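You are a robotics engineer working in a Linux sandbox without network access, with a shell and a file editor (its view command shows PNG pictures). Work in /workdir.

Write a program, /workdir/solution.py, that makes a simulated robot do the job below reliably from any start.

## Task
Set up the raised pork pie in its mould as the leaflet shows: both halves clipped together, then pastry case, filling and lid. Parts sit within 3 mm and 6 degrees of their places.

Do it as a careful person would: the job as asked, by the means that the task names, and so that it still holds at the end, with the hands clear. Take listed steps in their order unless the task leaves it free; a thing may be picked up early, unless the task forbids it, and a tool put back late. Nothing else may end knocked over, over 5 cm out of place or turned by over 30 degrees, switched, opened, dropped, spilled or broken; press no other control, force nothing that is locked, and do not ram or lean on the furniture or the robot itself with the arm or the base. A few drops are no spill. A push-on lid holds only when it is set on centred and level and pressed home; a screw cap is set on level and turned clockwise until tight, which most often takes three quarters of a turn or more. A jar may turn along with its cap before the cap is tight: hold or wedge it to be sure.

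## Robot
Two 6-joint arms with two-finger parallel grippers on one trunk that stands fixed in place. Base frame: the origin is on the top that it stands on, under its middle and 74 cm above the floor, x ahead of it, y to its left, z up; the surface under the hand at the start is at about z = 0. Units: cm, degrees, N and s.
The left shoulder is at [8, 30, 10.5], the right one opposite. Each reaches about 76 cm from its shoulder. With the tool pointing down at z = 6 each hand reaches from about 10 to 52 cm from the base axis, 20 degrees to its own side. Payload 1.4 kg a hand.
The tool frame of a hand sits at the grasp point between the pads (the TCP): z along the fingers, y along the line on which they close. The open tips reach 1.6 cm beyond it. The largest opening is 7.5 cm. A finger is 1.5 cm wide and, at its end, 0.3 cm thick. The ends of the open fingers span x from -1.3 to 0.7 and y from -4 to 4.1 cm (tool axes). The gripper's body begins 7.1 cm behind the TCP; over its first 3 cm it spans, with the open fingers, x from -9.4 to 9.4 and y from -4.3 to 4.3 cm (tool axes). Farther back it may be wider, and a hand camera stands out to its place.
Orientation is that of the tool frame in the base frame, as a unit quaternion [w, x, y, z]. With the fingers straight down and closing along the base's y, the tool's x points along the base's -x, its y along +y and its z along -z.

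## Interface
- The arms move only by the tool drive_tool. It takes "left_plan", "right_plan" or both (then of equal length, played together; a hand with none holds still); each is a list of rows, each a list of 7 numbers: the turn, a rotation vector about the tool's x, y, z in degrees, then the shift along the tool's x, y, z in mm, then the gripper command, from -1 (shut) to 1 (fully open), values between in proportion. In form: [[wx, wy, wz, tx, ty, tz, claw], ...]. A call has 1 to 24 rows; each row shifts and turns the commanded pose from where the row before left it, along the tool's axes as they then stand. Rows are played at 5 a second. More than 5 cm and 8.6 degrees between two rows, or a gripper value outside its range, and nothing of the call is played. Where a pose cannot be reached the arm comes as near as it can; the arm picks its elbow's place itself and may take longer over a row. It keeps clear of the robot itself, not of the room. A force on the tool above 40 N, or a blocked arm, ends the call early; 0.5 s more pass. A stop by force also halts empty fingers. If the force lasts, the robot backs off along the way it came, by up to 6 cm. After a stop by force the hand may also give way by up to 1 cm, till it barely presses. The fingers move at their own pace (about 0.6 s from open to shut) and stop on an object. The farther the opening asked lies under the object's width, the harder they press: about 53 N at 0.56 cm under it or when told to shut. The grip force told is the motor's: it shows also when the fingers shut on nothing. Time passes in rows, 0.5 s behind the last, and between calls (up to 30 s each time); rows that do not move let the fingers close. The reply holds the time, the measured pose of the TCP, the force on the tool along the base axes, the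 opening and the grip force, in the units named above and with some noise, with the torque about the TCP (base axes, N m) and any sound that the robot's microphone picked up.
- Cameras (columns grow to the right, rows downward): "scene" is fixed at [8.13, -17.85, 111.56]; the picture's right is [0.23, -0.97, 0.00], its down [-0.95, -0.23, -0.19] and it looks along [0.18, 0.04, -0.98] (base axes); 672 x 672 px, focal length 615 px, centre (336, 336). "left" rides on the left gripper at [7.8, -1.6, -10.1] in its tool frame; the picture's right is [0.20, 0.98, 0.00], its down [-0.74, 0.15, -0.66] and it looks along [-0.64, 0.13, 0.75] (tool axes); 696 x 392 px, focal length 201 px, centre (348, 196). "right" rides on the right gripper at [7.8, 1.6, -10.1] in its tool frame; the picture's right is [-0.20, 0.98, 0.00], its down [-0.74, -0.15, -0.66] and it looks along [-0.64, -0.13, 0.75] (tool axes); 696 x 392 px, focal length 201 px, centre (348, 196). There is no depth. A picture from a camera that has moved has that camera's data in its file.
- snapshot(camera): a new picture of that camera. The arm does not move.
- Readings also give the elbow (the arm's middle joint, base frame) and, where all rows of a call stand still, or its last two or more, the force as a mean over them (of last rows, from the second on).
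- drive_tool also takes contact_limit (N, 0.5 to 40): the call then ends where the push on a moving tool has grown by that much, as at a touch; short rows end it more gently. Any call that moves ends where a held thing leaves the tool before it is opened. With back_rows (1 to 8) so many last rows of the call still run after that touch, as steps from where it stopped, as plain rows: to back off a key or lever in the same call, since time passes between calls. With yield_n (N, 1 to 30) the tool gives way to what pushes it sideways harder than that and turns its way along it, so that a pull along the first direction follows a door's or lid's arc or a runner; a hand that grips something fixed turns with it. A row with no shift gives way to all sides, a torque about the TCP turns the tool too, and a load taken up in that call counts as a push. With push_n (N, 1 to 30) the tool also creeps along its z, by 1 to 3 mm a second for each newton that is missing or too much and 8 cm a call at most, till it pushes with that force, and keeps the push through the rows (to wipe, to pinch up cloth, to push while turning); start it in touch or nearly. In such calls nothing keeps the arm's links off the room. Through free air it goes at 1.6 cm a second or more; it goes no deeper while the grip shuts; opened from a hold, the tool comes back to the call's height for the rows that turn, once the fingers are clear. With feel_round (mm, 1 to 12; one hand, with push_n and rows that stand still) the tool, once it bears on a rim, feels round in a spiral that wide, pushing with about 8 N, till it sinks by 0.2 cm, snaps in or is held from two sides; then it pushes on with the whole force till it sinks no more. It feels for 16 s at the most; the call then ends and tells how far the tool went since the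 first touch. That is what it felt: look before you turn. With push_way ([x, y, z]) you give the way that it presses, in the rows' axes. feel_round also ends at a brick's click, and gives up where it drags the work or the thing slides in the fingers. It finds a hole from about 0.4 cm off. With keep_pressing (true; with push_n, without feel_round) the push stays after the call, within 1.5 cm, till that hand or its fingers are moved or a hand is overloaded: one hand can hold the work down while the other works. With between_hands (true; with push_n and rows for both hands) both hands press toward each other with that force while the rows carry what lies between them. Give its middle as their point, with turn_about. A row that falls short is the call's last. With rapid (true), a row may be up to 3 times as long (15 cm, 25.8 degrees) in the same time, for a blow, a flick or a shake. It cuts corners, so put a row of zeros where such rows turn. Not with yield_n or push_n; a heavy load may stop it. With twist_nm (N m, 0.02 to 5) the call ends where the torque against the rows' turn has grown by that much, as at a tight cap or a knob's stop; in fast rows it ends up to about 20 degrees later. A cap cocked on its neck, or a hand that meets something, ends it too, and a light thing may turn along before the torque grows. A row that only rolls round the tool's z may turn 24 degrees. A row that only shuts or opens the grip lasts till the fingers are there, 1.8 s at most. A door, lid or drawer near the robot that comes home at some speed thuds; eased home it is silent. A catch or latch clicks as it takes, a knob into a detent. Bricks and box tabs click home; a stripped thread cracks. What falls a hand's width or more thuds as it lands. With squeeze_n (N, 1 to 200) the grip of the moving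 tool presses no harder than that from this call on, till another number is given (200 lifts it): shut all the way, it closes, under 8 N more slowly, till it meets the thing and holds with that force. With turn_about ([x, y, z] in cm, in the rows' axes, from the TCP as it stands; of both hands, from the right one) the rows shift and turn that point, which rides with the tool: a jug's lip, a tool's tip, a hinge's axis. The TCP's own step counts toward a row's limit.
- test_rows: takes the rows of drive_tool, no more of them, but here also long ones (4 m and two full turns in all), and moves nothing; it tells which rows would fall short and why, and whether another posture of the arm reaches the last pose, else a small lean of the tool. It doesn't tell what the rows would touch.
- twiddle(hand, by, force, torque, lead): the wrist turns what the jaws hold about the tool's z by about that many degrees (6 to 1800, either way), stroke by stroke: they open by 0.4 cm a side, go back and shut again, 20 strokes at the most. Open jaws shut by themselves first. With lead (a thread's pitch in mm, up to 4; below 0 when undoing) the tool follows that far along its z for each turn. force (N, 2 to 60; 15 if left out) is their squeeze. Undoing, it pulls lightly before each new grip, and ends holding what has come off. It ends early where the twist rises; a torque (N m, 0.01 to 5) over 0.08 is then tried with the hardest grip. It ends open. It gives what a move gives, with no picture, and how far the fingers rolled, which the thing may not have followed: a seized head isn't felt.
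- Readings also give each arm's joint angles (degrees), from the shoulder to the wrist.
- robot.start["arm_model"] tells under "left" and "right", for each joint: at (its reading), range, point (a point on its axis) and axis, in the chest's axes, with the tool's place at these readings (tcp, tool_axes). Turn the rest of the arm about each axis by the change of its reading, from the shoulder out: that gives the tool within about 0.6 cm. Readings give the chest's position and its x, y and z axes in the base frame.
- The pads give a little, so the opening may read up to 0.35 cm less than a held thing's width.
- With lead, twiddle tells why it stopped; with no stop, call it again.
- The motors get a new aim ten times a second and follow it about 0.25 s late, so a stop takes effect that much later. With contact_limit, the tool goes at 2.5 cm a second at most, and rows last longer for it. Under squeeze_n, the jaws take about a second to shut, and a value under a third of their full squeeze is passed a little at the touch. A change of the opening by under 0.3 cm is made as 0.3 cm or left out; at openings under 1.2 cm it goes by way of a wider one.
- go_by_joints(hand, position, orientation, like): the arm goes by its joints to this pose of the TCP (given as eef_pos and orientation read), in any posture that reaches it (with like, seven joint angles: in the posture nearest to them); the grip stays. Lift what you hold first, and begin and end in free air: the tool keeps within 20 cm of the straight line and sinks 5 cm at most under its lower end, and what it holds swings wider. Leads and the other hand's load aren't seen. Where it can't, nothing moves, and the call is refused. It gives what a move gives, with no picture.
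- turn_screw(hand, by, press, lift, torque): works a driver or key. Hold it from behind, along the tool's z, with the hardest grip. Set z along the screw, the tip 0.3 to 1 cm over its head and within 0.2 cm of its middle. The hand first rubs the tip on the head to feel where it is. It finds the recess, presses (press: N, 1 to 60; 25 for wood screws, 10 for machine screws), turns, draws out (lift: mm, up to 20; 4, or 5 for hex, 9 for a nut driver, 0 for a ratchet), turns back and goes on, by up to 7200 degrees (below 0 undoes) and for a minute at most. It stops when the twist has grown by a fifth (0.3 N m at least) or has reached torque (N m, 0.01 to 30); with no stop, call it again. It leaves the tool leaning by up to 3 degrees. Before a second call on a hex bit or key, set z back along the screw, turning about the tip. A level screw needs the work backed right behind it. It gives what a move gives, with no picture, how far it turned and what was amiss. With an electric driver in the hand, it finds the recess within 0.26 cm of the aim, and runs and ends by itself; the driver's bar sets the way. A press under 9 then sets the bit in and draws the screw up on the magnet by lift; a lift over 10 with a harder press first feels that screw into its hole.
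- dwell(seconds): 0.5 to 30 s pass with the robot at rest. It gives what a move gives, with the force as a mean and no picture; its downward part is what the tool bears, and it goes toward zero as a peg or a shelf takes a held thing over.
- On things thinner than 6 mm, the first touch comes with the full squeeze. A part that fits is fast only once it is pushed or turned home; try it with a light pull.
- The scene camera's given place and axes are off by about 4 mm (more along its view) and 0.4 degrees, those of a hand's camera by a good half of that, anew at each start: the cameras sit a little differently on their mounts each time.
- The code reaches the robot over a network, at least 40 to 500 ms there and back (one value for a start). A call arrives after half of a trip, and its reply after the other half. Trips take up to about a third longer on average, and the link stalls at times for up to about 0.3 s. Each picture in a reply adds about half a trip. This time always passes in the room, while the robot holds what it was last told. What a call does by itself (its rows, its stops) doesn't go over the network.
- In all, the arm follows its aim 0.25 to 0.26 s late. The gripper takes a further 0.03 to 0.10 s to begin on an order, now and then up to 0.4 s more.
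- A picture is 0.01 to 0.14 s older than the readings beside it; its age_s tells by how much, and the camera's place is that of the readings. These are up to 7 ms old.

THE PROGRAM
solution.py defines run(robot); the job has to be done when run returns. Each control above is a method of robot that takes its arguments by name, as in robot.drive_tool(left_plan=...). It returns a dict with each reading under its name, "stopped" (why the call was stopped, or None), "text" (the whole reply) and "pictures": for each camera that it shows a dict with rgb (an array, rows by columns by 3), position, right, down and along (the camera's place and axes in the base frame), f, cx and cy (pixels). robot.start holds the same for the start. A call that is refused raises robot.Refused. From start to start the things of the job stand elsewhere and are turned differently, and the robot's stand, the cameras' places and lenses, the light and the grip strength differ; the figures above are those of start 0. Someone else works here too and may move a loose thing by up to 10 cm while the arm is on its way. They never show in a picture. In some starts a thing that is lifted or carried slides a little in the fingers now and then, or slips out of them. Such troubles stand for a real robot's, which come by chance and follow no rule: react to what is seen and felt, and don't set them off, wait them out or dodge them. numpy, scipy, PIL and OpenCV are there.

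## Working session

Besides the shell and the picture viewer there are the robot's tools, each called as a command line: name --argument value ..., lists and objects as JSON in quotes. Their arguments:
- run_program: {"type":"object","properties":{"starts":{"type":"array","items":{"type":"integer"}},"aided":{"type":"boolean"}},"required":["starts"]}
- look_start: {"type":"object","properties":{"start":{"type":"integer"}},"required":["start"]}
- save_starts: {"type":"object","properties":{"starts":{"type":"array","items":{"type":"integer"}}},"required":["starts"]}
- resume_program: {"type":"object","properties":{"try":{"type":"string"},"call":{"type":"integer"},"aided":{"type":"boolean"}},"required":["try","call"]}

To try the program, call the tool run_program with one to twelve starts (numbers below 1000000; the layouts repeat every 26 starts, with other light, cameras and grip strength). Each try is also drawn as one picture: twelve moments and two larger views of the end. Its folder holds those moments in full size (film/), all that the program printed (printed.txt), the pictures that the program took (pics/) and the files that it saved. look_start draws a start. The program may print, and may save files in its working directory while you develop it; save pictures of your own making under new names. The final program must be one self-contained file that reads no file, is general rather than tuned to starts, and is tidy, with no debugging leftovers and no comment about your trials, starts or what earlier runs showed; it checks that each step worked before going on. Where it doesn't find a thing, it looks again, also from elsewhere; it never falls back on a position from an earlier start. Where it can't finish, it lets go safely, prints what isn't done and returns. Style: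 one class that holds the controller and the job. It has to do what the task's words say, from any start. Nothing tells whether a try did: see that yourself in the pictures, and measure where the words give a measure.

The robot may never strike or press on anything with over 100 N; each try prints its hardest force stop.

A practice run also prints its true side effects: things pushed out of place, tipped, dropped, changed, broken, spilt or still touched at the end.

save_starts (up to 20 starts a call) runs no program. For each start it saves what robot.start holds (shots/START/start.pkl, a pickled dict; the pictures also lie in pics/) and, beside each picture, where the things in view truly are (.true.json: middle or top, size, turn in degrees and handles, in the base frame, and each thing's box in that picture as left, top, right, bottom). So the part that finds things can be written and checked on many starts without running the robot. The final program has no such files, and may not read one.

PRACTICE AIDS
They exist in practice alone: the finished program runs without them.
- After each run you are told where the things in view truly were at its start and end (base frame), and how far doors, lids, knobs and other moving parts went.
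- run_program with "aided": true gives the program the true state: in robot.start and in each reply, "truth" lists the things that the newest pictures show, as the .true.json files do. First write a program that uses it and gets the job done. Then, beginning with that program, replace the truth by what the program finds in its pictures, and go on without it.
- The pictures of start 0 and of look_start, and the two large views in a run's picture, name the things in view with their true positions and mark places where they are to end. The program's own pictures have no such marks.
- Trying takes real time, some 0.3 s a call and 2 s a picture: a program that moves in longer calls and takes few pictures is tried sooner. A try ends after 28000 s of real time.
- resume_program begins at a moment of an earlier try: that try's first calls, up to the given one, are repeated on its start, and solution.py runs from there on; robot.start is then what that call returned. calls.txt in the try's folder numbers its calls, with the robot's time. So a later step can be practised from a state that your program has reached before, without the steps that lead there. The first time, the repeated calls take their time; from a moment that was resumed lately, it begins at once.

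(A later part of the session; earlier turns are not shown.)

```bash
cd /workdir; cat src/b_shapes.py
```

```text
# ---------------------------------------------------------------- shapes

def oval(a, b, z, corners=32):
    angles = np.arange(corners) * math.tau / corners
    return np.c_[a * np.cos(angles), b * np.sin(angles), np.full(corners, z)]


def ovals(*sizes):
    return [oval(*size) for size in sizes]


def rounded(a, b, z, radius):
    angles = np.radians(np.concatenate([90 * k + np.linspace(0, 90, 5) for k in range(4)]))
    signs = np.repeat([(1, 1), (-1, 1), (-1, -1), (1, -1)], 5, axis=0)
    points = signs * (a - radius, b - radius) + radius * np.c_[np.cos(angles), np.sin(angles)]
    return np.c_[points, np.full(20, z)]


def oblong(x0, x1, y0, y1, z):
    return np.array([(x0, y0, z), (x1, y0, z), (x1, y1, z), (x0, y1, z)], float)


def block(x0, x1, y0, y1, z0, z1):
    return [oblong(x0, x1, y0, y1, z0), oblong(x0, x1, y0, y1, z1)]


def solid(*lofts, crease=35, cue=None, rim_only=False):
    """A mesh of closed pieces, each skinned over a list of rings.

    The cue rates the colours on both sides of an edge in a picture as this thing's border.
    """
    corners, faces = np.zeros((0, 3)), np.zeros((0, 3), int)
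    for rings in lofts:
        n, points = len(rings[0]), np.vstack(rings)
        last = len(points) - n
        skin = [(0, i + 1, i) for i in range(1, n - 1)]
        skin += [(last, last + i, last + i + 1) for i in range(1, n - 1)]
        for a in range(last):
            b = a - a % n + (a + 1) % n
            skin += [(a, b, b + n), (a, b + n, a + n)]
        skin = np.array(skin)
        if np.linalg.det(points[skin]).sum() < 0:
            skin = skin[:, ::-1]
        corners, faces = np.vstack([corners, points]), np.vstack([faces, skin + len(corners)])
    a, b, c = corners[faces].transpose(1, 0, 2)
    normals = unit(np.cross(b - a, c - a))
    neighbours = {}
    for index, face in enumerate(faces.tolist()):
        for i in range(3):
            neighbours.setdefault(tuple(sorted((face[i], face[i - 1]))), []).append(index)
    edges, sides = np.array(list(neighbours)), np.array(list(neighbours.values()))
    flatness = (normals[sides[:, 0]] * normals[sides[:, 1]]).sum(1)
    bent = flatness < 0.99999
    middle = (corners.min(0) + corners.max(0)) / 2
    return Record(corners=corners, faces=faces, normals=normals, levels=(normals * a).sum(1),
                  edges=edges[bent], sides=sides[bent], cue=cue, rim_only=rim_only,
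                  sharp=flatness[bent] < math.cos(math.radians(crease)),
                  middle=middle, size=np.ptp(corners, axis=0), radius=norm(corners - middle).max())


def squashed(mesh, axis, ratio):
    stretch = np.eye(3) + (ratio - 1) * np.outer(axis, axis)
    corners = mesh.middle + (mesh.corners - mesh.middle) @ stretch
    normals = unit(mesh.normals @ np.linalg.inv(stretch))
    levels = (normals * corners[mesh.faces[:, 0]]).sum(1)
    return Record(**{**vars(mesh), 'corners': corners, 'normals': normals, 'levels': levels})


def surface_points(mesh, spacing=0.4):
    points = []
    for a, b, c in mesh.corners[mesh.faces]:
        steps = np.linspace(0, 1, int(max(norm(b - a), norm(c - a)) / spacing * 1.5) + 2)
        u, v = (grid.ravel()[:, None] for grid in np.meshgrid(steps, steps))
        points.append(a + u * (b - a) + u * v * (c - b))
    points = np.vstack(points)
    return points[np.unique(np.round(points / spacing), axis=0, return_index=True)[1]]


def redness(colour):
    return (colour[..., 0] - np.maximum(colour[..., 1], colour[..., 2])) / (colour[..., 0] + 12)


def yellowness(colour):
    return (np.minimum(colour[..., 0], colour[..., 1]) - colour[..., 2]) / (colour[..., 0] + 12)


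def is_red(colour):
    return ramp(redness(colour), 0.24, 0.36)


def is_pastry(colour):
    return ramp(yellowness(colour), 0.07, 0.12) * ramp(redness(colour), 0.28, 0.18)


def is_meat(colour):
    red = redness(colour)
    return ramp(red, 0.08, 0.14) * ramp(red, 0.41, 0.33) * ramp(yellowness(colour), 0.12, 0.07)


def is_brass(colour):
    return ramp(yellowness(colour), 0.1, 0.2)


def is_steel(colour):
    return 1 - is_pastry(colour)


def board_border(inside, outside):
    darker = ramp(outside[..., 0] / (inside[..., 0] + 1), 0.85, 0.72)
    return is_red(inside) * np.maximum(1 - is_red(outside), darker)


def plate_border(inside, outside):
    return (1 - is_red(inside)) * (0.3 + 0.7 * is_red(outside))


def meat_border(inside, outside):
    paler = ramp((inside[..., 1] + 8) / (outside[..., 1] + 8), 1.08, 1.3)
    return np.maximum(is_meat(inside) * (1 - 0.7 * is_meat(outside)), paler * is_red(outside))


def finger_border(inside, outside):
    return ramp(inside.max(-1), 110, 80) * ramp(outside.max(-1) - inside.max(-1), 10, 30)


def half_mesh():
    angles = np.linspace(0, math.pi, 21)[1:-1]
    inner = [(6.6, 0), (4.5, 0), *zip(4.5 * np.cos(angles), 3.1 * np.sin(angles))]
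    outer = [(6.6, 0.2), (4.7, 0.2), *zip(4.7 * np.cos(angles), 3.3 * np.sin(angles))]
    inner += [(-4.5, 0), (-6.6, 0)]
    outer += [(-4.7, 0.2), (-6.6, 0.2)]
    return solid([np.array([(*i, 0), (*o, 0), (*o, 5.2), (*i, 5.2)]) for i, o in zip(inner, outer)])


def clip_mesh():
    """A capped channel, open toward -x, whose jaws taper at the foot."""
    outer = [(-0.8, 0.6), (0.8, 0.6), (0.8, -0.6), (-0.8, -0.6)]
    inner = [(-0.8, 0.3, 0.5), (0.5, 0.3, 0.2), (0.5, -0.3, 0.2), (-0.8, -0.3, 0.5)]
    return solid([np.array([i, (*o, 0), (*o, 5.3), (*i[:2], 5.3)]) for i, o in zip(inner, outer)],
                 block(-0.8, 0.8, -0.6, 0.6, 5.3, 5.6))


def lid_mesh():
    """A plug under a fluted disc with a six-sided chimney."""
    def flutes(z):
        return np.where(np.arange(48)[:, None] % 2, oval(4.32, 2.92, z, 48), oval(4.59, 3.19, z, 48))

    return solid([oval(3.8, 2.4, 0, 48), oval(3.8, 2.4, 0.7, 48), flutes(0.7), flutes(1.3),
                  oval(0.5, 0.5, 1.3, 48)],
                 [oval(r, r, z, 6) for r, z in [(0.97, 1.3), (0.97, 2.8), (0.64, 2.8), (0.64, 1.31)]],
                 crease=80)


def finger_mesh(side, margin=0.0):
    sections = [(1.59 + margin, -0.48, 0.33, 0.31), (1.44, -0.77, 0.57, 0.24),
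                (-0.4, -2.24, 0.55, 0.57), (-2, -3.27, 0.67, 0.91), (-4, -4.73, 0.64, 1.82)]
    if margin:
        sections.append((-7, -9, 1.1, 2))
    return solid([oblong(back - margin, front + margin, 0, side * (thick + margin), z)
                  for z, back, front, thick in sections], cue=finger_border, rim_only=True)


FINGERTIPS = np.array([(-0.6, 0, 1.6), (0.45, 0, 1.6)])


def hand_boxes(opening):
    """Low and high corners of boxes that enclose the fingers, body, camera and wrist."""
    boxes = [(-9.9, 1.4, -4.4, 4.4, -12, -6.5), (1.4, 10.2, -4, 4, -13, -7),
             (-9, 0, -4.5, 4.5, -22, -12)]
    for back, thick, z0, z1 in [(-1.1, 0.33, 1, 1.6), (-1.7, 0.45, 0.3, 1), (-2.2, 0.6, -0.4, 0.3),
                                (-3.3, 0.9, -2, -0.4), (-4.8, 1.8, -4, -2), (-7, 2, -5.5, -4),
                                (-9.6, 2, -8, -5.5)]:
        near, far = opening / 2, opening / 2 + thick
        boxes += [(back, 0.65, near, far, z0, z1), (back, 0.65, -far, -near, z0, z1)]
    boxes = np.array(boxes)
    return boxes[:, 0::2], boxes[:, 1::2]


def box_gap(low, high, points):
    """Distance from the nearest point to the nearest box, counted up to 3 cm."""
    points = points[((points > low.min(0) - 3) & (points < high.max(0) + 3)).all(1)][:, None]
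    return norm(np.maximum(0, np.maximum(low - points, points - high))).min(initial=3)


def self_gap(arm, tool):
    """How much nearer the gripper's body and its camera may come to the arm's upper link or foot."""
    upper = links_at(arm, joints_for(arm, tool))[0]
    low, high = hand_boxes(0)
    spares = []
    for link, length, margins in ((upper, 21, (4.9, 2.2)), (frame(arm.foot), -10.5, (8.2, 3.7))):
        axis = apply(inv(tool) @ link, np.linspace((0, 0, 0), length * UP, 12))
        gaps = norm(np.maximum(0, np.maximum(low[:2] - axis[:, None], axis[:, None] - high[:2])))
        spares.append((gaps - margins).min())
    return min(spares)


def clear_of_itself(arm, pose):
    """The pose, moved out from the arm's foot till the hand is clear of the arm, and in reach."""
    away = frame(unit((pose[:3, 3] - arm.foot) * (1, 1, 0)))
    for _ in range(8):
        if self_gap(arm, pose) < 1:
            pose = away @ pose
    return within_reach(arm, pose)


ON_ITS_SIDE, ON_ITS_BACK = spin(x=90), spin(x=-90)
LEANS = (-10, 0, -20, 10, -30, -45, 20, 32)


def pinches(point, across, depth, width, opening, cost=0, leans=LEANS):
    """Ways to close the fingers along the heading `across`, `depth` deep below a top point."""
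    side_view = np.array([(back + share * (0.57 - back), 0, z) for share in (0, 1)
                          for z in np.arange(1.5, -2, -0.05) for back in [0.8 * z - 1.92]])
    grips = []
    for lean, turn in itertools.product(leans, (-90, 90)):
        tool = POINTING_DOWN @ spin(y=lean)
        x, _, z = apply(tool, side_view).T
        touching = x[z < z.min() + depth]
        tool[:3, 3] = -(touching.min() + touching.max()) / 2, 0, -z.min() - depth
        grips.append(Record(pose=frame(point, (0, 0, across + turn)) @ tool, width=width,
                            opening=opening, cost=cost + ((lean + 8) / 15) ** 2, rest=None))
    return grips


def end_pinches(mesh, depth, x=0.0, rest=ON_ITS_SIDE, stays_lying=False):
    """Ways to take a thing that has fallen over by its top and its foot."""
    length, top = mesh.size[2], apply(rest, mesh.corners)[:, 2].max()
    grips = pinches((x, apply(rest, mesh.middle)[1], top), 90, depth, length, length + 2,
                    20 * stays_lying, LEANS + (40,) * stays_lying)
    for grip in grips:
        grip.pose, grip.rest = inv(rest) @ grip.pose, rest if stays_lying else None
    return grips


def clip_sides(along, leans, stays_lying):
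    """Ways to take a clip, so far along from its foot, as it lies on one of its long faces."""
    grips = []
    for roll, width, height in [(0, 1.2, 1.6), (90, 1.6, 1.2), (180, 1.2, 1.6), (270, 1.6, 1.2)]:
        rest = spin(y=90) @ spin(z=roll)
        for grip in pinches((along, 0, height / 2), 90, height - 0.4, width, width + 1.6,
                            20 * stays_lying, leans):
            grip.pose, grip.rest = inv(rest) @ grip.pose, rest if stays_lying else None
            grips.append(grip)
    return grips


def half_grips():
    grips = []
    for angle, cost in [(90, 0), (70, 2), (110, 2), (50, 6), (130, 6)]:
        c, s = math.cos(math.radians(angle)), math.sin(math.radians(angle))
        across = math.degrees(math.atan2(s / 3.2, c / 4.6))
        grips += pinches((4.6 * c, 3.2 * s, 5.2), across, 2.2, 0.2, 2.6, cost)
    return grips


def kind(name, mesh, tint, reversible=False, **traits):
    """What all things of one sort share.

    twins, flips: turns that leave it looking the same; rests: its turns standing and fallen over;
    grips, spare_grips: poses of the tool on it; lying_grips: those to stand it up with;
    turning_grips: those to lay it down elsewhere with; squeeze: their force in N;
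    topple: a tilt from which it falls onto its foot;
    mouth, drop: its heights over its place where it enters and where it is let go;
    leeway: how well it has to be lined up; play: the spread of its pose in the fingers;
    tolerance: the misfit in cm and degrees from which it is corrected;
    allowance: what is added to its rating in its place, for edges that are faint there.
    """
    defaults = dict(twins=[np.eye(4), spin(z=180)], tinted=0.8, rests=[np.eye(4)], grips=[],
                    lying_grips=[], spare_grips=[], turning_grips=[], tolerance=(0.25, 4.5),
                    allowance=0.1)
    points = surface_points(mesh)
    return Record(name=name, mesh=mesh, tint=tint, points=points, centre=points.mean(0),
                  flips=[np.eye(4)] + reversible * [shift(z=mesh.size[2]) @ spin(y=180)],
                  **{**defaults, **traits})


BOARD_TOP = 1.5
BOARD = solid(block(-27.88, 27.88, -13.88, 13.88, 1.49, BOARD_TOP), cue=board_border, rim_only=True)
BOARD_ROUGH = solid(block(-28, 28, -14, 14, 0, BOARD_TOP), rim_only=True,
                    cue=lambda inside, outside: is_red(inside) * (1 - is_red(outside)))
FINGERS = {side: finger_mesh(side) for side in (1, -1)}
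FINGER_COVERS = {side: finger_mesh(side, margin=0.15) for side in (1, -1)}
HAND_COVER = solid(block(-9.6, 1.2, -5.6, 5.6, -21, -5.6))
UPPER_ARM = solid(block(-3.3, 3.3, -3.3, 3.3, -3.5, 29))
FOREARM = solid([oblong(x - half, x + half, -wide, wide, z) for x, half, wide, z in [
    (0, 1.2, 4, -3), (-1.6, 4.6, 4.6, 1), (-3.5, 5, 4.8, 5), (-4.5, 3.5, 4, 9), (0, 4, 4.2, 29)]])
FOOT = solid([oval(4.7, 4.7, z, 8) for z in (-10.5, 0)])
FOOT_PLATE = solid(block(-4, 4, -10.4, 10.4, -10.5, -9.5))
POLE = solid([oval(r, r, z, 12) + (x, 0, 0) for x, z, r in [
    (0, 0, 5.5), (0, 6, 5.5), (0, 6.1, 3), (0, 12, 3), (-16.5, 55.5, 3), (-12, 70, 5)]])

PLATE_MESH = solid([rounded(8, 4.5, z, 2) for z in (0.29, 0.3)], cue=plate_border, rim_only=True)
HALF_MESH = half_mesh()
CASE_MESH = solid(ovals((4.18, 2.78, 0), (4.38, 2.98, 0.2), (4.38, 2.98, 5.6), (4, 2.6, 5.6),
                        (4, 2.6, 0.5)), crease=50)
FILLING_MESH = solid(ovals((3.09, 1.72, 0), (3.64, 2.27, 0.5), (3.64, 2.27, 3.55),
                           (3.14, 1.77, 4.1)), cue=meat_border, rim_only=True)

BASE = kind('mould base', PLATE_MESH, lambda colour: 1 - is_red(colour))
HALF = kind('mould half', HALF_MESH, is_steel, reversible=True, twins=[np.eye(4)],
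            rests=[np.eye(4), ON_ITS_SIDE, ON_ITS_BACK], grips=half_grips(),
            lying_grips=end_pinches(HALF_MESH, 0.9) + [
                grip for x in (-5.3, 5.3) for grip in end_pinches(HALF_MESH, 0.9, x, ON_ITS_BACK)],
            turning_grips=end_pinches(HALF_MESH, 0.9, stays_lying=True),
            squeeze=200, topple=21, mouth=0.5, drop=0.1, play=(0.03, 0.03, 0.04, 2.5, 2, 1))
CLIP = kind('mould clip', clip_mesh(), is_brass, twins=[np.eye(4)], tinted=0.3,
            rests=[np.eye(4), spin(y=90)], grips=pinches((0, 0, 5.6), 90, 1.8, 1.2, 3),
            lying_grips=[grip for grip in clip_sides(4.5, (-37, -32), False) if grip.pose[2, 2] < 0],
            turning_grips=(clip_sides(2.8, (-10, 5, -25), True) + clip_sides(1.1, (-37, -10), True)
                           + clip_sides(4.5, (-10,), True)),
            squeeze=200, mouth=5.2, drop=0.25, leeway=0.14, play=(0.03, 0.03, 0.06, 1, 1, 1),
            tolerance=(0.21, 4.5))
CASE = kind('pastry case', CASE_MESH, is_pastry, rests=[np.eye(4), ON_ITS_SIDE],
            grips=pinches((0, 0, 5.6), 90, 1.4, 6, 7.5), lying_grips=end_pinches(CASE_MESH, 1.6),
            turning_grips=end_pinches(CASE_MESH, 1.6, stays_lying=True),
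            squeeze=5, topple=20, mouth=4.9, drop=1.1, leeway=0.1,
            play=(0.3, 0.05, 0.3, 1.5, 2, 3), tolerance=(0.5, 10), allowance=-0.1)
FILLING = kind('pork filling', FILLING_MESH, is_meat, reversible=True,
               rests=[np.eye(4), ON_ITS_SIDE], grips=pinches((0, 0, 4.1), 90, 1.5, 4.54, 6.6),
               spare_grips=pinches((0, 0, 4.1), 0, 1.9, 7.28, 7.5, cost=8),
               lying_grips=end_pinches(FILLING_MESH, 1.6),
               turning_grips=end_pinches(FILLING_MESH, 1.6, stays_lying=True),
               squeeze=5, topple=28, mouth=5.1, drop=2.7, leeway=0.15,
               play=(0.3, 0.05, 0.3, 1.5, 0.5, 2), tolerance=(0.9, 20), allowance=0.3)
LID = kind('pastry lid', lid_mesh(), is_pastry,
           grips=[grip for across in (90, 30, 150)
                  for grip in pinches((0, 0, 2.8), across, 1.2, 1.9, 4)],
           squeeze=3, mouth=0.7, drop=0.2, leeway=0.1, play=(0.03, 0.03, 0.06, 1.5, 1.5, 2),
           tolerance=(0.19, 4.5))
```

```bash
cd /workdir; cat src/d_see.py
```

```text
# ---------------------------------------------------------------- the job

PEGS = [shift(-13, -9.5, BOARD_TOP), shift(13, -9.5, BOARD_TOP)]  # on the board, as the clips stand
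PLATE, BOSS, REST = 0.3, 0.4, 0.8  # heights of the base's plate, the boss on it and the lid's rest
LID_REST = shift(20, -0.5, BOARD_TOP + REST)
BOARD_POINTS = np.vstack([surface_points(solid(*pieces), spacing) for spacing, pieces in [
    (0.5, [block(x - 0.4, x + 0.4, -9.8, -9.2, 1.5, 3.5) for x in (-13, 13)]),
    (0.8, [[oval(3.6, 2.2, z, 12) + (20, -0.5, 0) for z in (1.5, 2.3)]]),
    (0.8, [block(-28, 28, y, y + 0.01, 1.49, 1.5) for y in (-14, 14)]),
    (0.8, [block(x, x + 0.01, -14, 14, 1.49, 1.5) for x in (-28, 28)])]])
POLE_POINTS, FOOT_POINTS, LINK_POINTS = (
    surface_points(mesh, 2.0) for mesh in (POLE, FOOT, solid(block(-5.5, 5.5, -5.5, 5.5, -5, 30))))
FOODS = (CASE, FILLING, LID)
PLACES = {HALF.name: shift(z=PLATE), CLIP.name: shift(x=6.15, z=PLATE),  # on the base, or opposite
          CASE.name: shift(z=PLATE + BOSS), FILLING.name: shift(z=PLATE + BOSS + 0.5),
          LID.name: shift(z=PLATE + BOSS + 5.6 - LID.mouth)}
RESTING = (0.6, 0.6, 0.03, 0.4, 0.4, 8)  # spreads of a pose: cm along and degrees about x, y, z
CLOSE = (0.3, 0.3, 0.04, 1, 1, 4)
LOOSE = (0.3, 0.3, 0.3, 4, 4, 4)
ASKEW = (1, 1, 1, 12, 12, 12)
FLAT = (0.3, 0.3, 0.01, 0.05, 0.05, 3)
TURNING = (0.3, 0.3, 0.01, 0.05, 0.05, 10)
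WIDE = (0.6, 0.6, 0.01, 0.05, 0.05, 5)
SNUG = (0.04, 0.04, 0.01, 0.05, 0.05, 0.5)
FIXED = np.full(6, 1e-3)
SURE, LIKELY = 0.3, 0.37  # ratings from which a thing counts as seen: where expected, and anywhere
NEAR, FAR, EXACT = (3, 2, 1.5, 1, 1, 1), (8, 6, 4, 3, 2, 1.5, 1, 1, 1), (1.5, 1, 1)  # edge searches, px


class Setback(Exception):
    """A step did not work; the job looks again and goes on from what it finds."""


class PieMaker:
    """Drives the two arms and does the job."""

    def __init__(self, robot):
        self.robot = robot
        self.gains = {camera: white_balance(picture['rgb'])
                      for camera, picture in robot.start['pictures'].items()}
        self.hands = [self.new_hand(side) for side in ('right', 'left')]
        self.board = None
        self.tried_grips = []  # on the part that is next
        self.mirages = []  # (kind, place) of what a closer look did not bear out
        self.base = Record(kind=BASE, pose=None, placed=False)
        self.parts = [Record(kind=sort, pose=None, placed=False, tries=0, doubts=0, dropped=False,
                             put_in=False, left_at=None, fell=None)
                      for sort in (HALF, HALF, CLIP, CLIP, CASE, FILLING, LID)]

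    def new_hand(self, side):
        """An arm's state. True joints = read + offset; read joints settle at aim + sag."""
        start = self.robot.start
        hand = Record(side=side, arm=arm_geometry(start, side), offset=np.zeros(6), sag=np.zeros(6),
                      usual_sag=np.zeros(6), opening=7.5, part=None, sunk=False, bumped=False,
                      mounts=[], sightings=[])
        self.take_readings(hand, start)
        hand.aim = hand.read.copy()
        camera = view_of(start['pictures'][side], self.gains[side])
        hand.mount = hand.given_mount = inv(hand.pose) @ camera.pose
        self.calibrate_mount(hand, camera)
        return hand

    def other(self, hand):
        return self.hands[hand is self.hands[0]]

    def take_readings(self, hand, reply):
        pose = frame(reply[hand.side + '_eef_pos'])
        pose[:3, :3] = Rotation.from_quat(np.roll(reply[hand.side + '_orientation'], -1)).as_matrix()
        hand.read = joints_for(hand.arm, pose)
        hand.pose = tool_at(hand.arm, hand.read + hand.offset)
        hand.width = reply[hand.side + '_gripper_width']
        hand.force = np.array(reply[hand.side + '_force'])

    # ------------------------------------------------------------ seeing

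    def snapshot(self, camera):
        return view_of(self.robot.snapshot(camera=camera)['pictures'][camera], self.gains[camera])

    def ground(self, points):
        """Height of the table, the board, the lid's rest or the base under each point."""
        heights = BOARD_TOP * (np.abs(apply(inv(self.board), points)[..., :2]) < (28, 14)).all(-1)
        heights += REST * (norm(apply(inv(self.board @ LID_REST), points)[..., :2] / (3.6, 2.2)) < 1)
        if self.base.pose is not None:
            on_base = apply(inv(self.base.pose), points)[..., :2]
            heights += PLATE * (np.abs(on_base) < (8, 4.5)).all(-1)
            heights += BOSS * (norm(on_base / (4.3, 2.9)) < 1)
        return heights

    def standing(self, leave_out=()):
        """The parts that are known and not in a hand."""
        return [part for part in [self.base] + self.parts if part.pose is not None
                and not any(part is other for other in [*leave_out, *(h.part for h in self.hands)])]

    def robot_covers(self, looking=None):
        """Rough shapes of the arms and the camera's pole, for what they hide."""
        covers = [(POLE, np.eye(4))]
        for hand in self.hands:
            covers += self.arm_covers(hand, hand.read + hand.offset)[:3 if hand is looking else None]
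        return covers

    def arm_covers(self, hand, joints):
        upper, fore, _, tool = links_at(hand.arm, joints)
        foot = frame(hand.arm.foot)
        return ([(FOOT_PLATE, foot), (FOOT, foot), (UPPER_ARM, upper), (FOREARM, fore)]
                + [(mesh, tool @ at) for mesh, at in self.hand_covers(hand)])

    @staticmethod
    def hand_covers(hand):
        return [(HAND_COVER, np.eye(4))] + [(cover, shift(y=side * (hand.width / 2 - 0.05)))
                                            for side, cover in FINGER_COVERS.items()]

    def focus(self, view, parts):
        """Lets all but these parts count as hiding what is behind them."""
        view.blockers = view.covers + [(part.kind.mesh, part.pose) for part in self.standing(parts)]
        view.mask = None

    def find_board(self, view):
        """The red board's pose from a picture, or None."""
        red = cv2.morphologyEx((is_red(view.image) > 0.9).astype(np.uint8), cv2.MORPH_OPEN,
                               np.ones((7, 7)))
        count, labels, stats, _ = cv2.connectedComponentsWithStats(red)
        if count < 2:
            return None
        areas = stats[1:, cv2.CC_STAT_AREA]
        rows, columns = np.nonzero(np.isin(labels, 1 + np.flatnonzero(areas > 0.06 * areas.max())))
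        rays = np.c_[(np.c_[columns, rows] - view.centre) / view.focal, np.ones(len(rows))]
        rays = rays @ view.pose[:3, :3].T
        points = view.pose[:3, 3] + rays * (BOARD_TOP - view.pose[2, 3]) / rays[:, 2:]
        centre, size, angle = cv2.minAreaRect(points[:, :2].astype(np.float32))
        angle = (angle + 90 * (size[0] < size[1])) % 180 - 180
        guesses = [frame((*centre, 0), (0, 0, angle + turn)) @ shift(x=x, y=y) for turn in (0, -4, 4)
                   for x in (0, max(size) / 2 - 28, 28 - max(size) / 2)
                   for y in (0, min(size) / 2 - 14, 14 - min(size) / 2)]
        bodies = [body(BOARD_ROUGH, guess, (3, 3, 1, 0.3, 0.3, 5)) for guess in guesses]
        for one in bodies:
            fit(view, [one], (8, 6, 4, 3, 2, 1.5))
        best = max(bodies, key=lambda one: one.support)
        return levelled(best.pose, 0) if best.support > 0.25 else None

    def register(self, view, unsure):
        """Corrects the camera's pose by the board; gives the board's fit."""
        self.focus(view, [self.base] if self.base.pose is not None else [])
        reaches = np.maximum(2.5, unsure * np.array([16, 12, 9, 6, 4, 3]))
        fit(view, [body(BOARD_ROUGH, self.board, FIXED)], reaches, view.camera)
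        board = body(BOARD, self.board, FIXED)
        fit(view, [board], (2, 1.5, 1), view.camera)
        return board

    def pin_down(self, view):
        """The board's long edges leave the camera free along them; the mould pins it down."""
        marks = [self.base] + [part for part in self.parts if part.placed]
        self.focus(view, marks)
        found, tries = view.pose, []
        for along in np.arange(-3, 3.1, 0.6):
            view.pose = view.camera.pose = frame(along * self.board[:3, 0]) @ found
            bodies = [body(part.kind.mesh, part.pose, SNUG) for part in marks]
            bodies.append(body(BOARD, self.board, FIXED))
            fit(view, bodies, (4, 2.5, 1.5, 1), view.camera)
            merit = sum((one.agreement - 0.25).sum() for one in bodies)
            tries.append((merit - 3 * apart(found, view.pose)[0] ** 2, view.pose))
        view.pose = view.camera.pose = max(tries, key=lambda entry: entry[0])[1]

    def follow(self, view, parts, doubt, searches):
        """Fits parts along with the board and the camera, by the best of some edge searches."""
        self.focus(view, parts)
        start, tries = view.pose, []
        for reaches in searches:
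            view.pose = view.camera.pose = start
            bodies = [body(part.kind.mesh, part.pose, doubt) for part in parts]
            bodies.append(body(BOARD, self.board, FIXED))
            fit(view, bodies, reaches, view.camera)
            tries.append((sum(one.support for one in bodies), view.pose, bodies))
        _, view.pose, bodies = max(tries, key=lambda entry: entry[0])
        view.camera.pose = view.pose
        for part, found in zip(parts, bodies):
            part.support, part.shown = found.support, found.shown
            if found.support > 0.25 and found.shown > 0.12:
                self.relocate(part, found.pose)

    def relocate(self, part, pose):
        """Notes a new pose of a thing. What is on the base goes with it."""
        if part is self.base and part.pose is not None:
            for other in self.standing([part]):
                if other.placed or self.is_down(other):
                    other.pose = pose @ inv(part.pose) @ other.pose
        part.pose = pose

    def scene_view(self, anew=False):
        view = self.snapshot('scene')
        view.blockers = view.covers = self.robot_covers()
        if anew:
            board = self.find_board(view)
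            if board is None:
                raise Setback('the board is not in sight')
            self.board = board
        view.camera = body(BOARD, view.pose, (0.7, 0.7, 0.7, 0.5, 0.5, 0.5), view.pose)
        self.register(view, 0.4)
        return view

    def at_rest(self, sort, pose):
        """Where a thing that is let down at this pose comes to rest."""
        if sort is BASE:
            return levelled(pose, BOARD_TOP)
        for turn in range(5):
            if is_flat(pose):
                pose = laid_flat(pose, apply(pose, sort.centre))
            points = apply(pose, sort.points)
            ground = self.ground(points)
            lifts = ground - points[:, 2]
            pose = shift(z=lifts.max()) @ pose
            if turn == 4 or (is_flat(pose) and np.ptp(ground) == 0):
                break
            centre = apply(pose, sort.centre)
            planes = ConvexHull(np.c_[points[:, :2] - centre[:2], lifts][lifts > lifts.max() - 2],
                                qhull_options='QJ').equations
            planes = planes[planes[:, 2] > 0.8]
            normal = planes[np.argmin(-planes[:, 3] / planes[:, 2]), :3] if len(planes) else UP
            if normal[2] > 0.9999:
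                break
            pose = swung(pose, centre, UP, normal)
        return pose @ sort.flips[-1] if pose[2, 2] < -0.5 else pose

    def resting_fit(self, view, sort, guesses):
        """The best fit of a resting thing near one of the guesses, also tipped over the edge."""
        poses = []
        for guess in guesses:
            centre = apply(guess, sort.centre)
            flat = laid_flat(guess, centre)
            place = apply(inv(self.board), centre)[:2]
            outward = self.board[:3, :2] @ (np.sign(place) * (np.abs(place) > (26.5, 12.5)))
            for start in (flat, guess, frame(outward) @ flat, frame(-outward) @ flat):
                pose = self.at_rest(sort, start)
                if all(np.dot(apart(pose, other), (2, 0.25)) > 1 for other in poses):
                    poses.append(pose)
        fits = sorted((rated_fit(view, sort, pose, RESTING, 0.7) for pose in poses),
                      key=lambda found: -found.rating)
        poses = [self.at_rest(sort, found.pose) for found in fits[:3]]
        return max((rated_fit(view, sort, pose, FLAT if is_flat(pose) else CLOSE, 0.35)
                    for pose in poses), key=lambda found: found.rating)

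    def search(self, view, part, centre, radius):
        """Looks for a part all round a point; gives its best fit, or None."""
        spots = apply(self.board, [(3.625 * x, 3.75 * y, 0) for x in range(-14, 15)
                                   for y in range(-8, 5)])
        spots = spots[(spots[:, 0] > 8) & (np.abs(spots - centre)[:, :2] < radius + 2).all(1)]
        spots[:, 2] = self.ground(spots)
        self.focus(view, [part])
        spots = spots[in_sight(view, spots + (0, 0, 3), view.covers)]
        if not len(spots):
            return None
        view.mask, best = unexplained(view, view.blockers, self.board), None
        for spacing in (3.6, 1.2):
            guesses = likely_poses(view, part.kind, spots, spacing, self.at_rest,
                                   8 if radius > 8 else 4)
            guesses = [pose for pose in guesses if not self.is_mirage(part.kind, pose)]
            if not guesses:
                break
            found = self.resting_fit(view, part.kind, guesses)
            best = found if not best or found.rating > best.rating else best
            if best.rating > 0.55:
                break
            spots = np.vstack([apply(pose, part.kind.centre) + square_grid(1.2, 1.2)
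                               for pose in guesses[:3 if radius > 8 else 1]])
            spots[:, 2] = self.ground(spots)
        return best

    def is_mirage(self, sort, pose):
        return any(other is sort and norm(apply(pose, sort.centre) - place) < 2.5
                   for other, place in self.mirages)

    def first_guess(self, part):
        """Where the board has a place for a part, else None."""
        if part.kind is CLIP:
            return self.board @ PEGS[part is self.parts[3]]
        if part.kind is LID:
            return self.board @ LID_REST
        return self.board @ shift(z=BOARD_TOP) if part.kind is BASE else None

    def take_stock(self, view):
        """Checks everything in a picture, and searches for what is missing."""
        loose = [part for part in [self.base] + self.to_do()[::-1]
                 if not self.is_down(part) and not any(part is hand.part for hand in self.hands)]
        missing = []
        for part in loose:
            guess = part.pose if part.pose is not None else self.first_guess(part)
            self.focus(view, [part])
            found = guess is not None and rated_fit(view, part.kind, guess, RESTING, 0.4)
            if found and found.rating >= SURE:
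                if part.pose is None or apart(part.pose, found.pose)[0] > 0.8:
                    self.relocate(part, found.pose)
            elif part.pose is None or found.shown > 0.7:
                missing.append(part)
                if part is not self.base:
                    part.pose = None
        for part in missing:
            found = self.search(view, part, self.board[:3, 3], 44)
            if found and found.rating >= LIKELY:
                self.relocate(part, found.pose)
        for part in self.parts:
            if part.placed and part.kind is not FILLING and part.doubts < 2:
                self.check_stay(view, part)

    def check_stay(self, view, part):
        """Has a placed part looked at again if it shows better somewhere else."""
        self.focus(view, [part])
        here = rated_fit(view, part.kind, part.pose, FLAT, 0.2)
        stray = self.search(view, part, part.pose[:3, 3], 14) if here.support < 0.55 else None
        if (stray and stray.rating > max(0.4, 1.2 * here.support)
                and norm(apply(stray.pose - part.pose, part.kind.centre)) > 1):
            print(f'The {part.kind.name} seems to have left its place.')
            part.placed, part.doubts = False, part.doubts + 1

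    def look(self, hand, *stages):
        """Takes a picture from a hand, and updates the hand and what it holds.

        Each stage, given as (parts, doubt, searches), then updates the poses of those parts.
        """
        view = self.snapshot(hand.side)
        view.pose = hand.pose @ hand.mount
        view.covers = self.robot_covers(looking=hand)
        if hand.part is None and hand.width > 5 and len(hand.mounts) < 5:
            self.calibrate_mount(hand, view)
        view.riders = [(mesh, inv(hand.mount) @ at) for mesh, at in self.hand_covers(hand)]
        if hand.part:
            self.check_hold(hand, view)
            view.riders.append((hand.mesh, inv(hand.mount) @ hand.hold))
        moved = np.abs(hand.read - hand.sightings[-1][0]).max() if hand.sightings else math.inf
        unsure = 0.25 + 0.75 * ramp(moved, 3, 40)
        view.camera = body(BOARD, view.pose, unsure * np.array([1, 1, 1, 3.5, 3.5, 3.5]),
                           hand.pose @ shift(z=-13))
        support = self.register(view, unsure).support
        if unsure > 0.5 and self.base.pose is not None and norm((hand.pose - self.base.pose)[:2, 3]) < 11:
            self.pin_down(view)
        for parts, doubt, searches in stages:
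            if parts:
                self.follow(view, parts, doubt, searches)
        self.locate(hand, view.pose @ inv(hand.mount))
        if support > SURE:
            error = (hand.pose - tool_at(hand.arm, hand.read))[:3, 3]
            hand.sightings.append((hand.read, hand.offset, error))
        return view

    @staticmethod
    def locate(hand, pose):
        """Notes where the tool truly is."""
        hand.pose, hand.offset = pose, joints_for(hand.arm, pose) - hand.read

    def watch_mould(self, hand, anew=False):
        """Looks from a hand at the base, and at the halves and the case if they are on it."""
        self.look(hand, ([self.base], WIDE, [NEAR, FAR]) if anew else ([self.base], FLAT, [NEAR]),
                  ([self.base] + self.placed(HALF) + self.placed(CASE), SNUG, [EXACT]))

    @staticmethod
    def on_its_own(part):
        """The stage of a look that follows one loose part."""
        return [part], FLAT if is_flat(part.pose) else CLOSE, [NEAR, FAR]

    def calibrate_mount(self, hand, view):
        """Finds where the camera sits on the hand from the outlines of the open fingers."""
        view.pose = hand.mount
        fingers = [body(FINGERS[side], shift(y=side * hand.width / 2), FIXED)
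                   for side in (1, -1)]
        view.blockers = [(HAND_COVER, shift(z=1.9))]
        fit(view, fingers, (4, 3, 2, 1.5, 1, 1),
            body(BOARD, hand.given_mount, (0.2, 0.15, 0.4, 0.1, 0.1, 0.1), view.pose, view.pose))
        if min(finger.support for finger in fingers) > (0.4 if hand.mounts else 0.3):
            hand.mounts.append(view.pose[:3, 3])
            hand.mount = hand.given_mount.copy()
            hand.mount[:3, 3] = np.median(hand.mounts, axis=0)
        view.pose = hand.pose @ hand.mount

    def check_hold(self, hand, view):
        """Measures how the part sits in the fingers, where it may have twisted or slid down."""
        sort, pads = hand.part.kind, hand.pose @ shift(x=-0.5, z=0.8)
        view.blockers = [(part.kind.mesh, part.pose) for part in self.standing()]
        if sort.squeeze < 10:
            hand.mesh = squashed(sort.mesh, hand.grasp[1, :3], (hand.width + 0.08) / hand.grip.width)

        def attempt(origin, drop=0.0, swing=0.0, roll=0.0, twist=(0, 0, 0)):
            slide = frame(-drop * self.way_out(hand.pose)) @ pads @ spin(y=swing) @ inv(pads)
            slide = turned_about(slide, pads[:3, 3], roll * self.way_out(hand.pose))
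            held = body(hand.mesh, slide @ origin.guess, sort.play, pads,
                        start=pads @ spin(*twist) @ inv(pads) @ slide @ origin.pose)
            fit(view, [held], (2.5, 1.5, 1, 1))
            held.slip = origin.slip + abs(drop) + abs(swing) / 4 + abs(roll) / 8
            strain = rotvec(inv(pads) @ held.pose @ inv(held.guess) @ pads) / sort.play[3:]
            telling = 0.15 + ramp(np.abs(held.rates[:, 2]), 1, 6)
            held.merit = (telling @ (held.agreement - 0.2) * (0.93 if held.slip else 1)
                          - 0.8 * held.slip - 0.3 * strain @ strain)
            return held

        def best(origin, changes):
            return max([origin] + [attempt(origin, **change) for change in changes],
                       key=lambda held: held.merit)

        drops = [dict(drop=drop) for drop in (-0.3, 0.25, -0.6, 0.5, 0.75, 1, 1.25, 1.5, 1.8)]
        twists = [dict(twist=sign * turn) for turn in np.diag(sort.play[3:]) for sign in (1.3, -1.3)]
        if sort in (CASE, FILLING):
            twists += [dict(roll=-5.5), dict(roll=5.5)]
        held = attempt(Record(guess=hand.pose @ hand.grasp, pose=hand.pose @ hand.hold, slip=0))
        held = best(held, twists if hand.sunk else twists + drops)
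        if (hand.bumped or held.slip) and not hand.sunk and sort is not FILLING:
            held = best(held, [dict(swing=swing, drop=drop) for swing in (-12, -8, -4, 4, 8, 12)
                               for drop in (0, -0.3)])
        held = best(held, twists if hand.sunk else twists + drops[:2])
        hand.support = held.support
        if held.support > 0.2:
            hand.hold, hand.grasp = inv(hand.pose) @ held.pose, inv(hand.pose) @ held.guess

    def is_near_place(self, part, limits):
        return (part is not self.base and part.pose is not None and self.base.pose is not None
                and np.less(self.misfit(part), limits).all())

    def is_at_mould(self, part):
        return self.is_near_place(part, (6, 45) if part.kind in FOODS else (3, 25))

    def is_down(self, part):
        """Whether a part has gone into its place, even if it is a little off."""
        return self.is_near_place(part, (0.7, 10))

    def seated_fit(self, view, part):
        """The best fit of a part that is in its place, where it is half hidden, or perched above."""
        sort, place = part.kind, self.place_near(part.kind, part.pose)

        def best(starts, doubt, reach):
            fits = [rated_fit(view, sort, start, doubt, reach) for start in starts]
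            return max(fits, key=lambda found: found.support * found.tinted * min(found.shown, 0.35))

        starts = [place @ shift(x, y) for x, y in ((0, 0), (0.3, 0), (-0.3, 0), (0, 0.3), (0, -0.3))]
        down = best([levelled(part.pose, place[2, 3]), *starts], FLAT, 0.2)
        if sort not in FOODS and down.support < 0.5 and down.shown > 0.25:
            outward = (0, 0.5, 0) if sort is HALF else (0.5, 0, 0)
            starts = [place @ frame(aside + outward, (0, 0, yaw)) for aside in square_grid(1, 0.5)
                      for yaw in (-12, -6, 0, 6, 12)]
            astray = best(starts, FLAT, 0.2)
            down = astray if astray.support > 1.28 * down.support and astray.shown > 0.35 else down
        perched = best([part.pose] + [shift(z=up) @ down.pose for up in (0.7, 1.5, 2.5)], LOOSE, 0.4)
        found = perched if perched.support > max(1.3 * down.support, 0.42) else down
        found.rating = (found.support + sort.allowance) * found.tinted ** 2
        return found

    def askew_fit(self, view, part):
        """The best fit of a part that has fallen onto the mould and is caught on its rim."""
        sort, place = part.kind, self.place_near(part.kind, part.pose)
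        middle = apply(place, sort.mesh.middle)
        starts = [frame(aside + up * UP) @ turned_about(place, middle, turn)
                  for aside in square_grid(1.5, 1.5) for up in np.arange(1, sort.mouth + 1.1, 1.4)
                  for turn in square_grid(18, 18)]
        for doubt, reach, count in ((ASKEW, 0.9, 16), (ASKEW, 0.7, 5), (LOOSE, 0.4, 1)):
            fits = sorted((rated_fit(view, sort, start, doubt, reach) for start in starts),
                          key=lambda found: -found.rating)
            starts = [found.pose for found in fits[:count]]
        return fits[0]

    def facing_fit(self, view, part, pose):
        """The best fit of a clip, whose outline is much the same however it is turned."""
        known = self.first_guess(part) if part.left_at is None else part.left_at

        def merit(found):
            gap, angle = apart(known, found.pose)
            return found.support + clip_looks(view, found.pose) + 0.15 * (gap < 1 and angle < 15)

        if tilt(pose) < 45:
            turn = heading(known) - heading(pose)
            poses = [pose @ spin(z=turn + yaw) for yaw in range(0, 360, 20)]
        else:
            poses = [pose @ end @ spin(z=roll) for end in (np.eye(4), shift(z=5.6) @ spin(y=180))
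                     for roll in range(0, 360, 90)]
            poses = [shift(z=apply(pose, CLIP.mesh.corners)[:, 2].min()
                           - apply(other, CLIP.mesh.corners)[:, 2].min()) @ other for other in poses]
        return max((rated_fit(view, CLIP, other, TURNING, 0.3) for other in poses), key=merit)

    def inspect(self, hand, part):
        """Finds a part in a close picture, also if it has been moved or has fallen."""
        sort = part.kind
        at_mould = self.is_at_mould(part) and (part.put_in or sort is not HALF)
        view = self.look(hand, ([self.base] if at_mould else [], FLAT, [NEAR, FAR]))
        self.focus(view, [part])
        found = first = (self.seated_fit(view, part) if at_mould
                         else self.resting_fit(view, sort, [part.pose]))
        searches = [(0.5, lambda: self.search(view, part, part.pose[:3, 3], 3)),
                    (0.4, lambda: rated_fit(view, sort, part.pose, LOOSE, 0.6)),
                    (0.5, lambda: at_mould and sort in FOODS and self.askew_fit(view, part)),
                    (0.4, lambda: self.search(view, part, part.pose[:3, 3], 12))]
        for enough, search in searches:
            other = found.rating < enough and search()
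            if other and other.rating > 1.15 * found.rating:
                found = other
        if found.rating < SURE:
            self.give_up_on(part, 'is not where it was')
        part.pose = found.pose
        if found is not first or not at_mould:
            if sort is CLIP:
                part.pose = self.facing_fit(view, part, part.pose).pose
            self.follow(view, *self.on_its_own(part))
            self.locate(hand, view.pose @ inv(hand.mount))
        return view

    def give_up_on(self, part, reason):
        """Drops what was taken for a part, so that the next search looks elsewhere first."""
        self.mirages.append((part.kind, apply(part.pose, part.kind.centre)))
        part.pose = None
        raise Setback(f'the {part.kind.name} {reason}')
```

```bash
cd /workdir; cat dev/x_rel.py | head -80; cat runs/041_start106/printed.txt | cut -c1-400 | head -40; cat dev/t_plan.py
```

```text
import sys,json
sys.path.insert(0,'/workdir/dev')
from dbg import true_on_base
def run(robot):
    q=json.load(open('/workdir/dev/x.json'));cfg=q.pop(0);json.dump(q,open('/workdir/dev/x.json','w'));side=cfg.get('side','right')
    def show(r):print(r[side+'_gripper_width'],r[side+'_grasp_force'],r[side+'_eef_pos'],r['stopped'],true_on_base(robot.snapshot(camera=side).get('truth')))
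    for mv,o,rows,kw in cfg['steps']:
        show(robot.drive_tool(**{side+'_plan':[[x/rows for x in mv or [0]*6]+[o/3.75-1]]*rows+[[0]*6+[o/3.75-1]]*2},**kw))
[ 0.3   3.64 -1.08  3.75] right hand would fall short: row 4 (row 4: the arm would meet the robot's body; short by 3.8 cm and 0.0 degrees; no clear posture reaches the last pose from here; it does with the tool turned by [-6.0, 28.0, 10.0] degrees about the base axes)
[ 2.13 -1.03  1.05  0.71] right hand would fall short: row 4 (row 4: the arm would meet the robot's body; short by 2.7 cm and 0.0 degrees; no clear posture reaches the last pose from here)
[ 1.87  0.26  0.82 -0.21] every row is in reach
[ 0.64  3.85 -0.79  4.07] right hand would fall short: row 4 (row 4: the arm would meet the robot's body; short by 1.4 cm and 0.0 degrees; no clear posture reaches the last pose from here; it does with the tool turned by [-1.0, 13.0, 7.0] degrees about the base axes)
[ 0.65  4.85 -0.53  5.07] right hand would fall short: row 4 (row 4: the arm would meet the robot's body; short by 1.4 cm and 0.0 degrees; no clear posture reaches the last pose from here; it does with the tool turned by [3.0, 15.0, -2.0] degrees about the base axes)
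[ 0.85  3.49 -0.18  4.11] right hand would fall short: row 4 (row 4: the arm would meet the robot's body; short by 1.3 cm and 0.0 degrees; no clear posture reaches the last pose from here; it does with the tool turned by [18.0, 20.0, -13.0] degrees about the base axes)
import sys,pickle,json,time,glob
from dbg import *
class Fake:
    def __init__(s,st):s.start=st
def truth_pose(kind,t,board):
    R=spin(z=t['yaw']);c=np.array(t['centre']);mid=kind.mesh.middle.copy()
    if kind is LID:mid[2]=1.4
    if t['tilt']>55: R=R@spin(x=90)
    elif t['tilt']>3:
        l=apply(inv(board),c);d=np.array([np.sign(l[0]),0,0]) if abs(l[0])-28>abs(l[1])-14 else np.array([0,np.sign(l[1]),0]);d=board[:3,:3]@d
        R=frame(turn=np.cross([0,0,1],d)*t['tilt'])@R
    return frame(c)@R@frame(-mid)
def world(s):
    st=pickle.load(open(f'../shots/{s}/start.pkl','rb'));th=json.load(open(f'../shots/{s}/pics/000_scene.true.json'))['things']
    m=PieMaker(Fake(st));lid=[t for t in th if 'lid' in t['name']][0]['centre'];m.board=frame((lid[0]+.5,lid[1]+20,0),(0,0,-90));m.base.pose=m.board@shift(z=1.5)
    for p in m.parts:
        t=[t for t in th if t['name']==p.kind.name][0];th.remove(t);p.pose=truth_pose(p.kind,t,m.board)
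        if 3<t['tilt']<55:
            c=[m.at_rest(p.kind,frame((dx,dy,0))@p.pose) for dx in(-.3,0,.3) for dy in(-.3,0,.3)];p.pose=min(c,key=lambda q:abs(tilt(q)-t['tilt']))
    for h in m.hands:
        b=math.copysign(100,h.arm.foot[1]);h.pose=frame(h.arm.foot,(0,0,b))@shift(x=27,z=6)@POINTING_DOWN;h.read=joints_for(h.arm,h.pose)
    return m
if __name__=='__main__':
  for s in map(int,sys.argv[1:]):
    m=world(s);out=[];t=time.time()
    for p in m.parts:
        for k in range(3):
            w=m.choose_take(p)
            if not w:out.append(p.kind.name.split()[1]+' FAIL');p.pose=m.seats(p)[0];break
            out.append(f"{p.kind.name.split()[1]}:{w.hand.side[0]}{w.cost:.0f}"+('*' if w.seat is None else ''))
            if w.seat is not None:p.pose=w.seat;break
            q=m.good_stopover(p,w.hand,w.grip,inv(w.grip.pose));p.pose=levelled(q,1.5) if w.grip.rest is None else q;p.left_at,p.fell=p.pose,None
        p.placed=True
    print(s,'%.0fs'%(time.time()-t),*out,flush=True)
```

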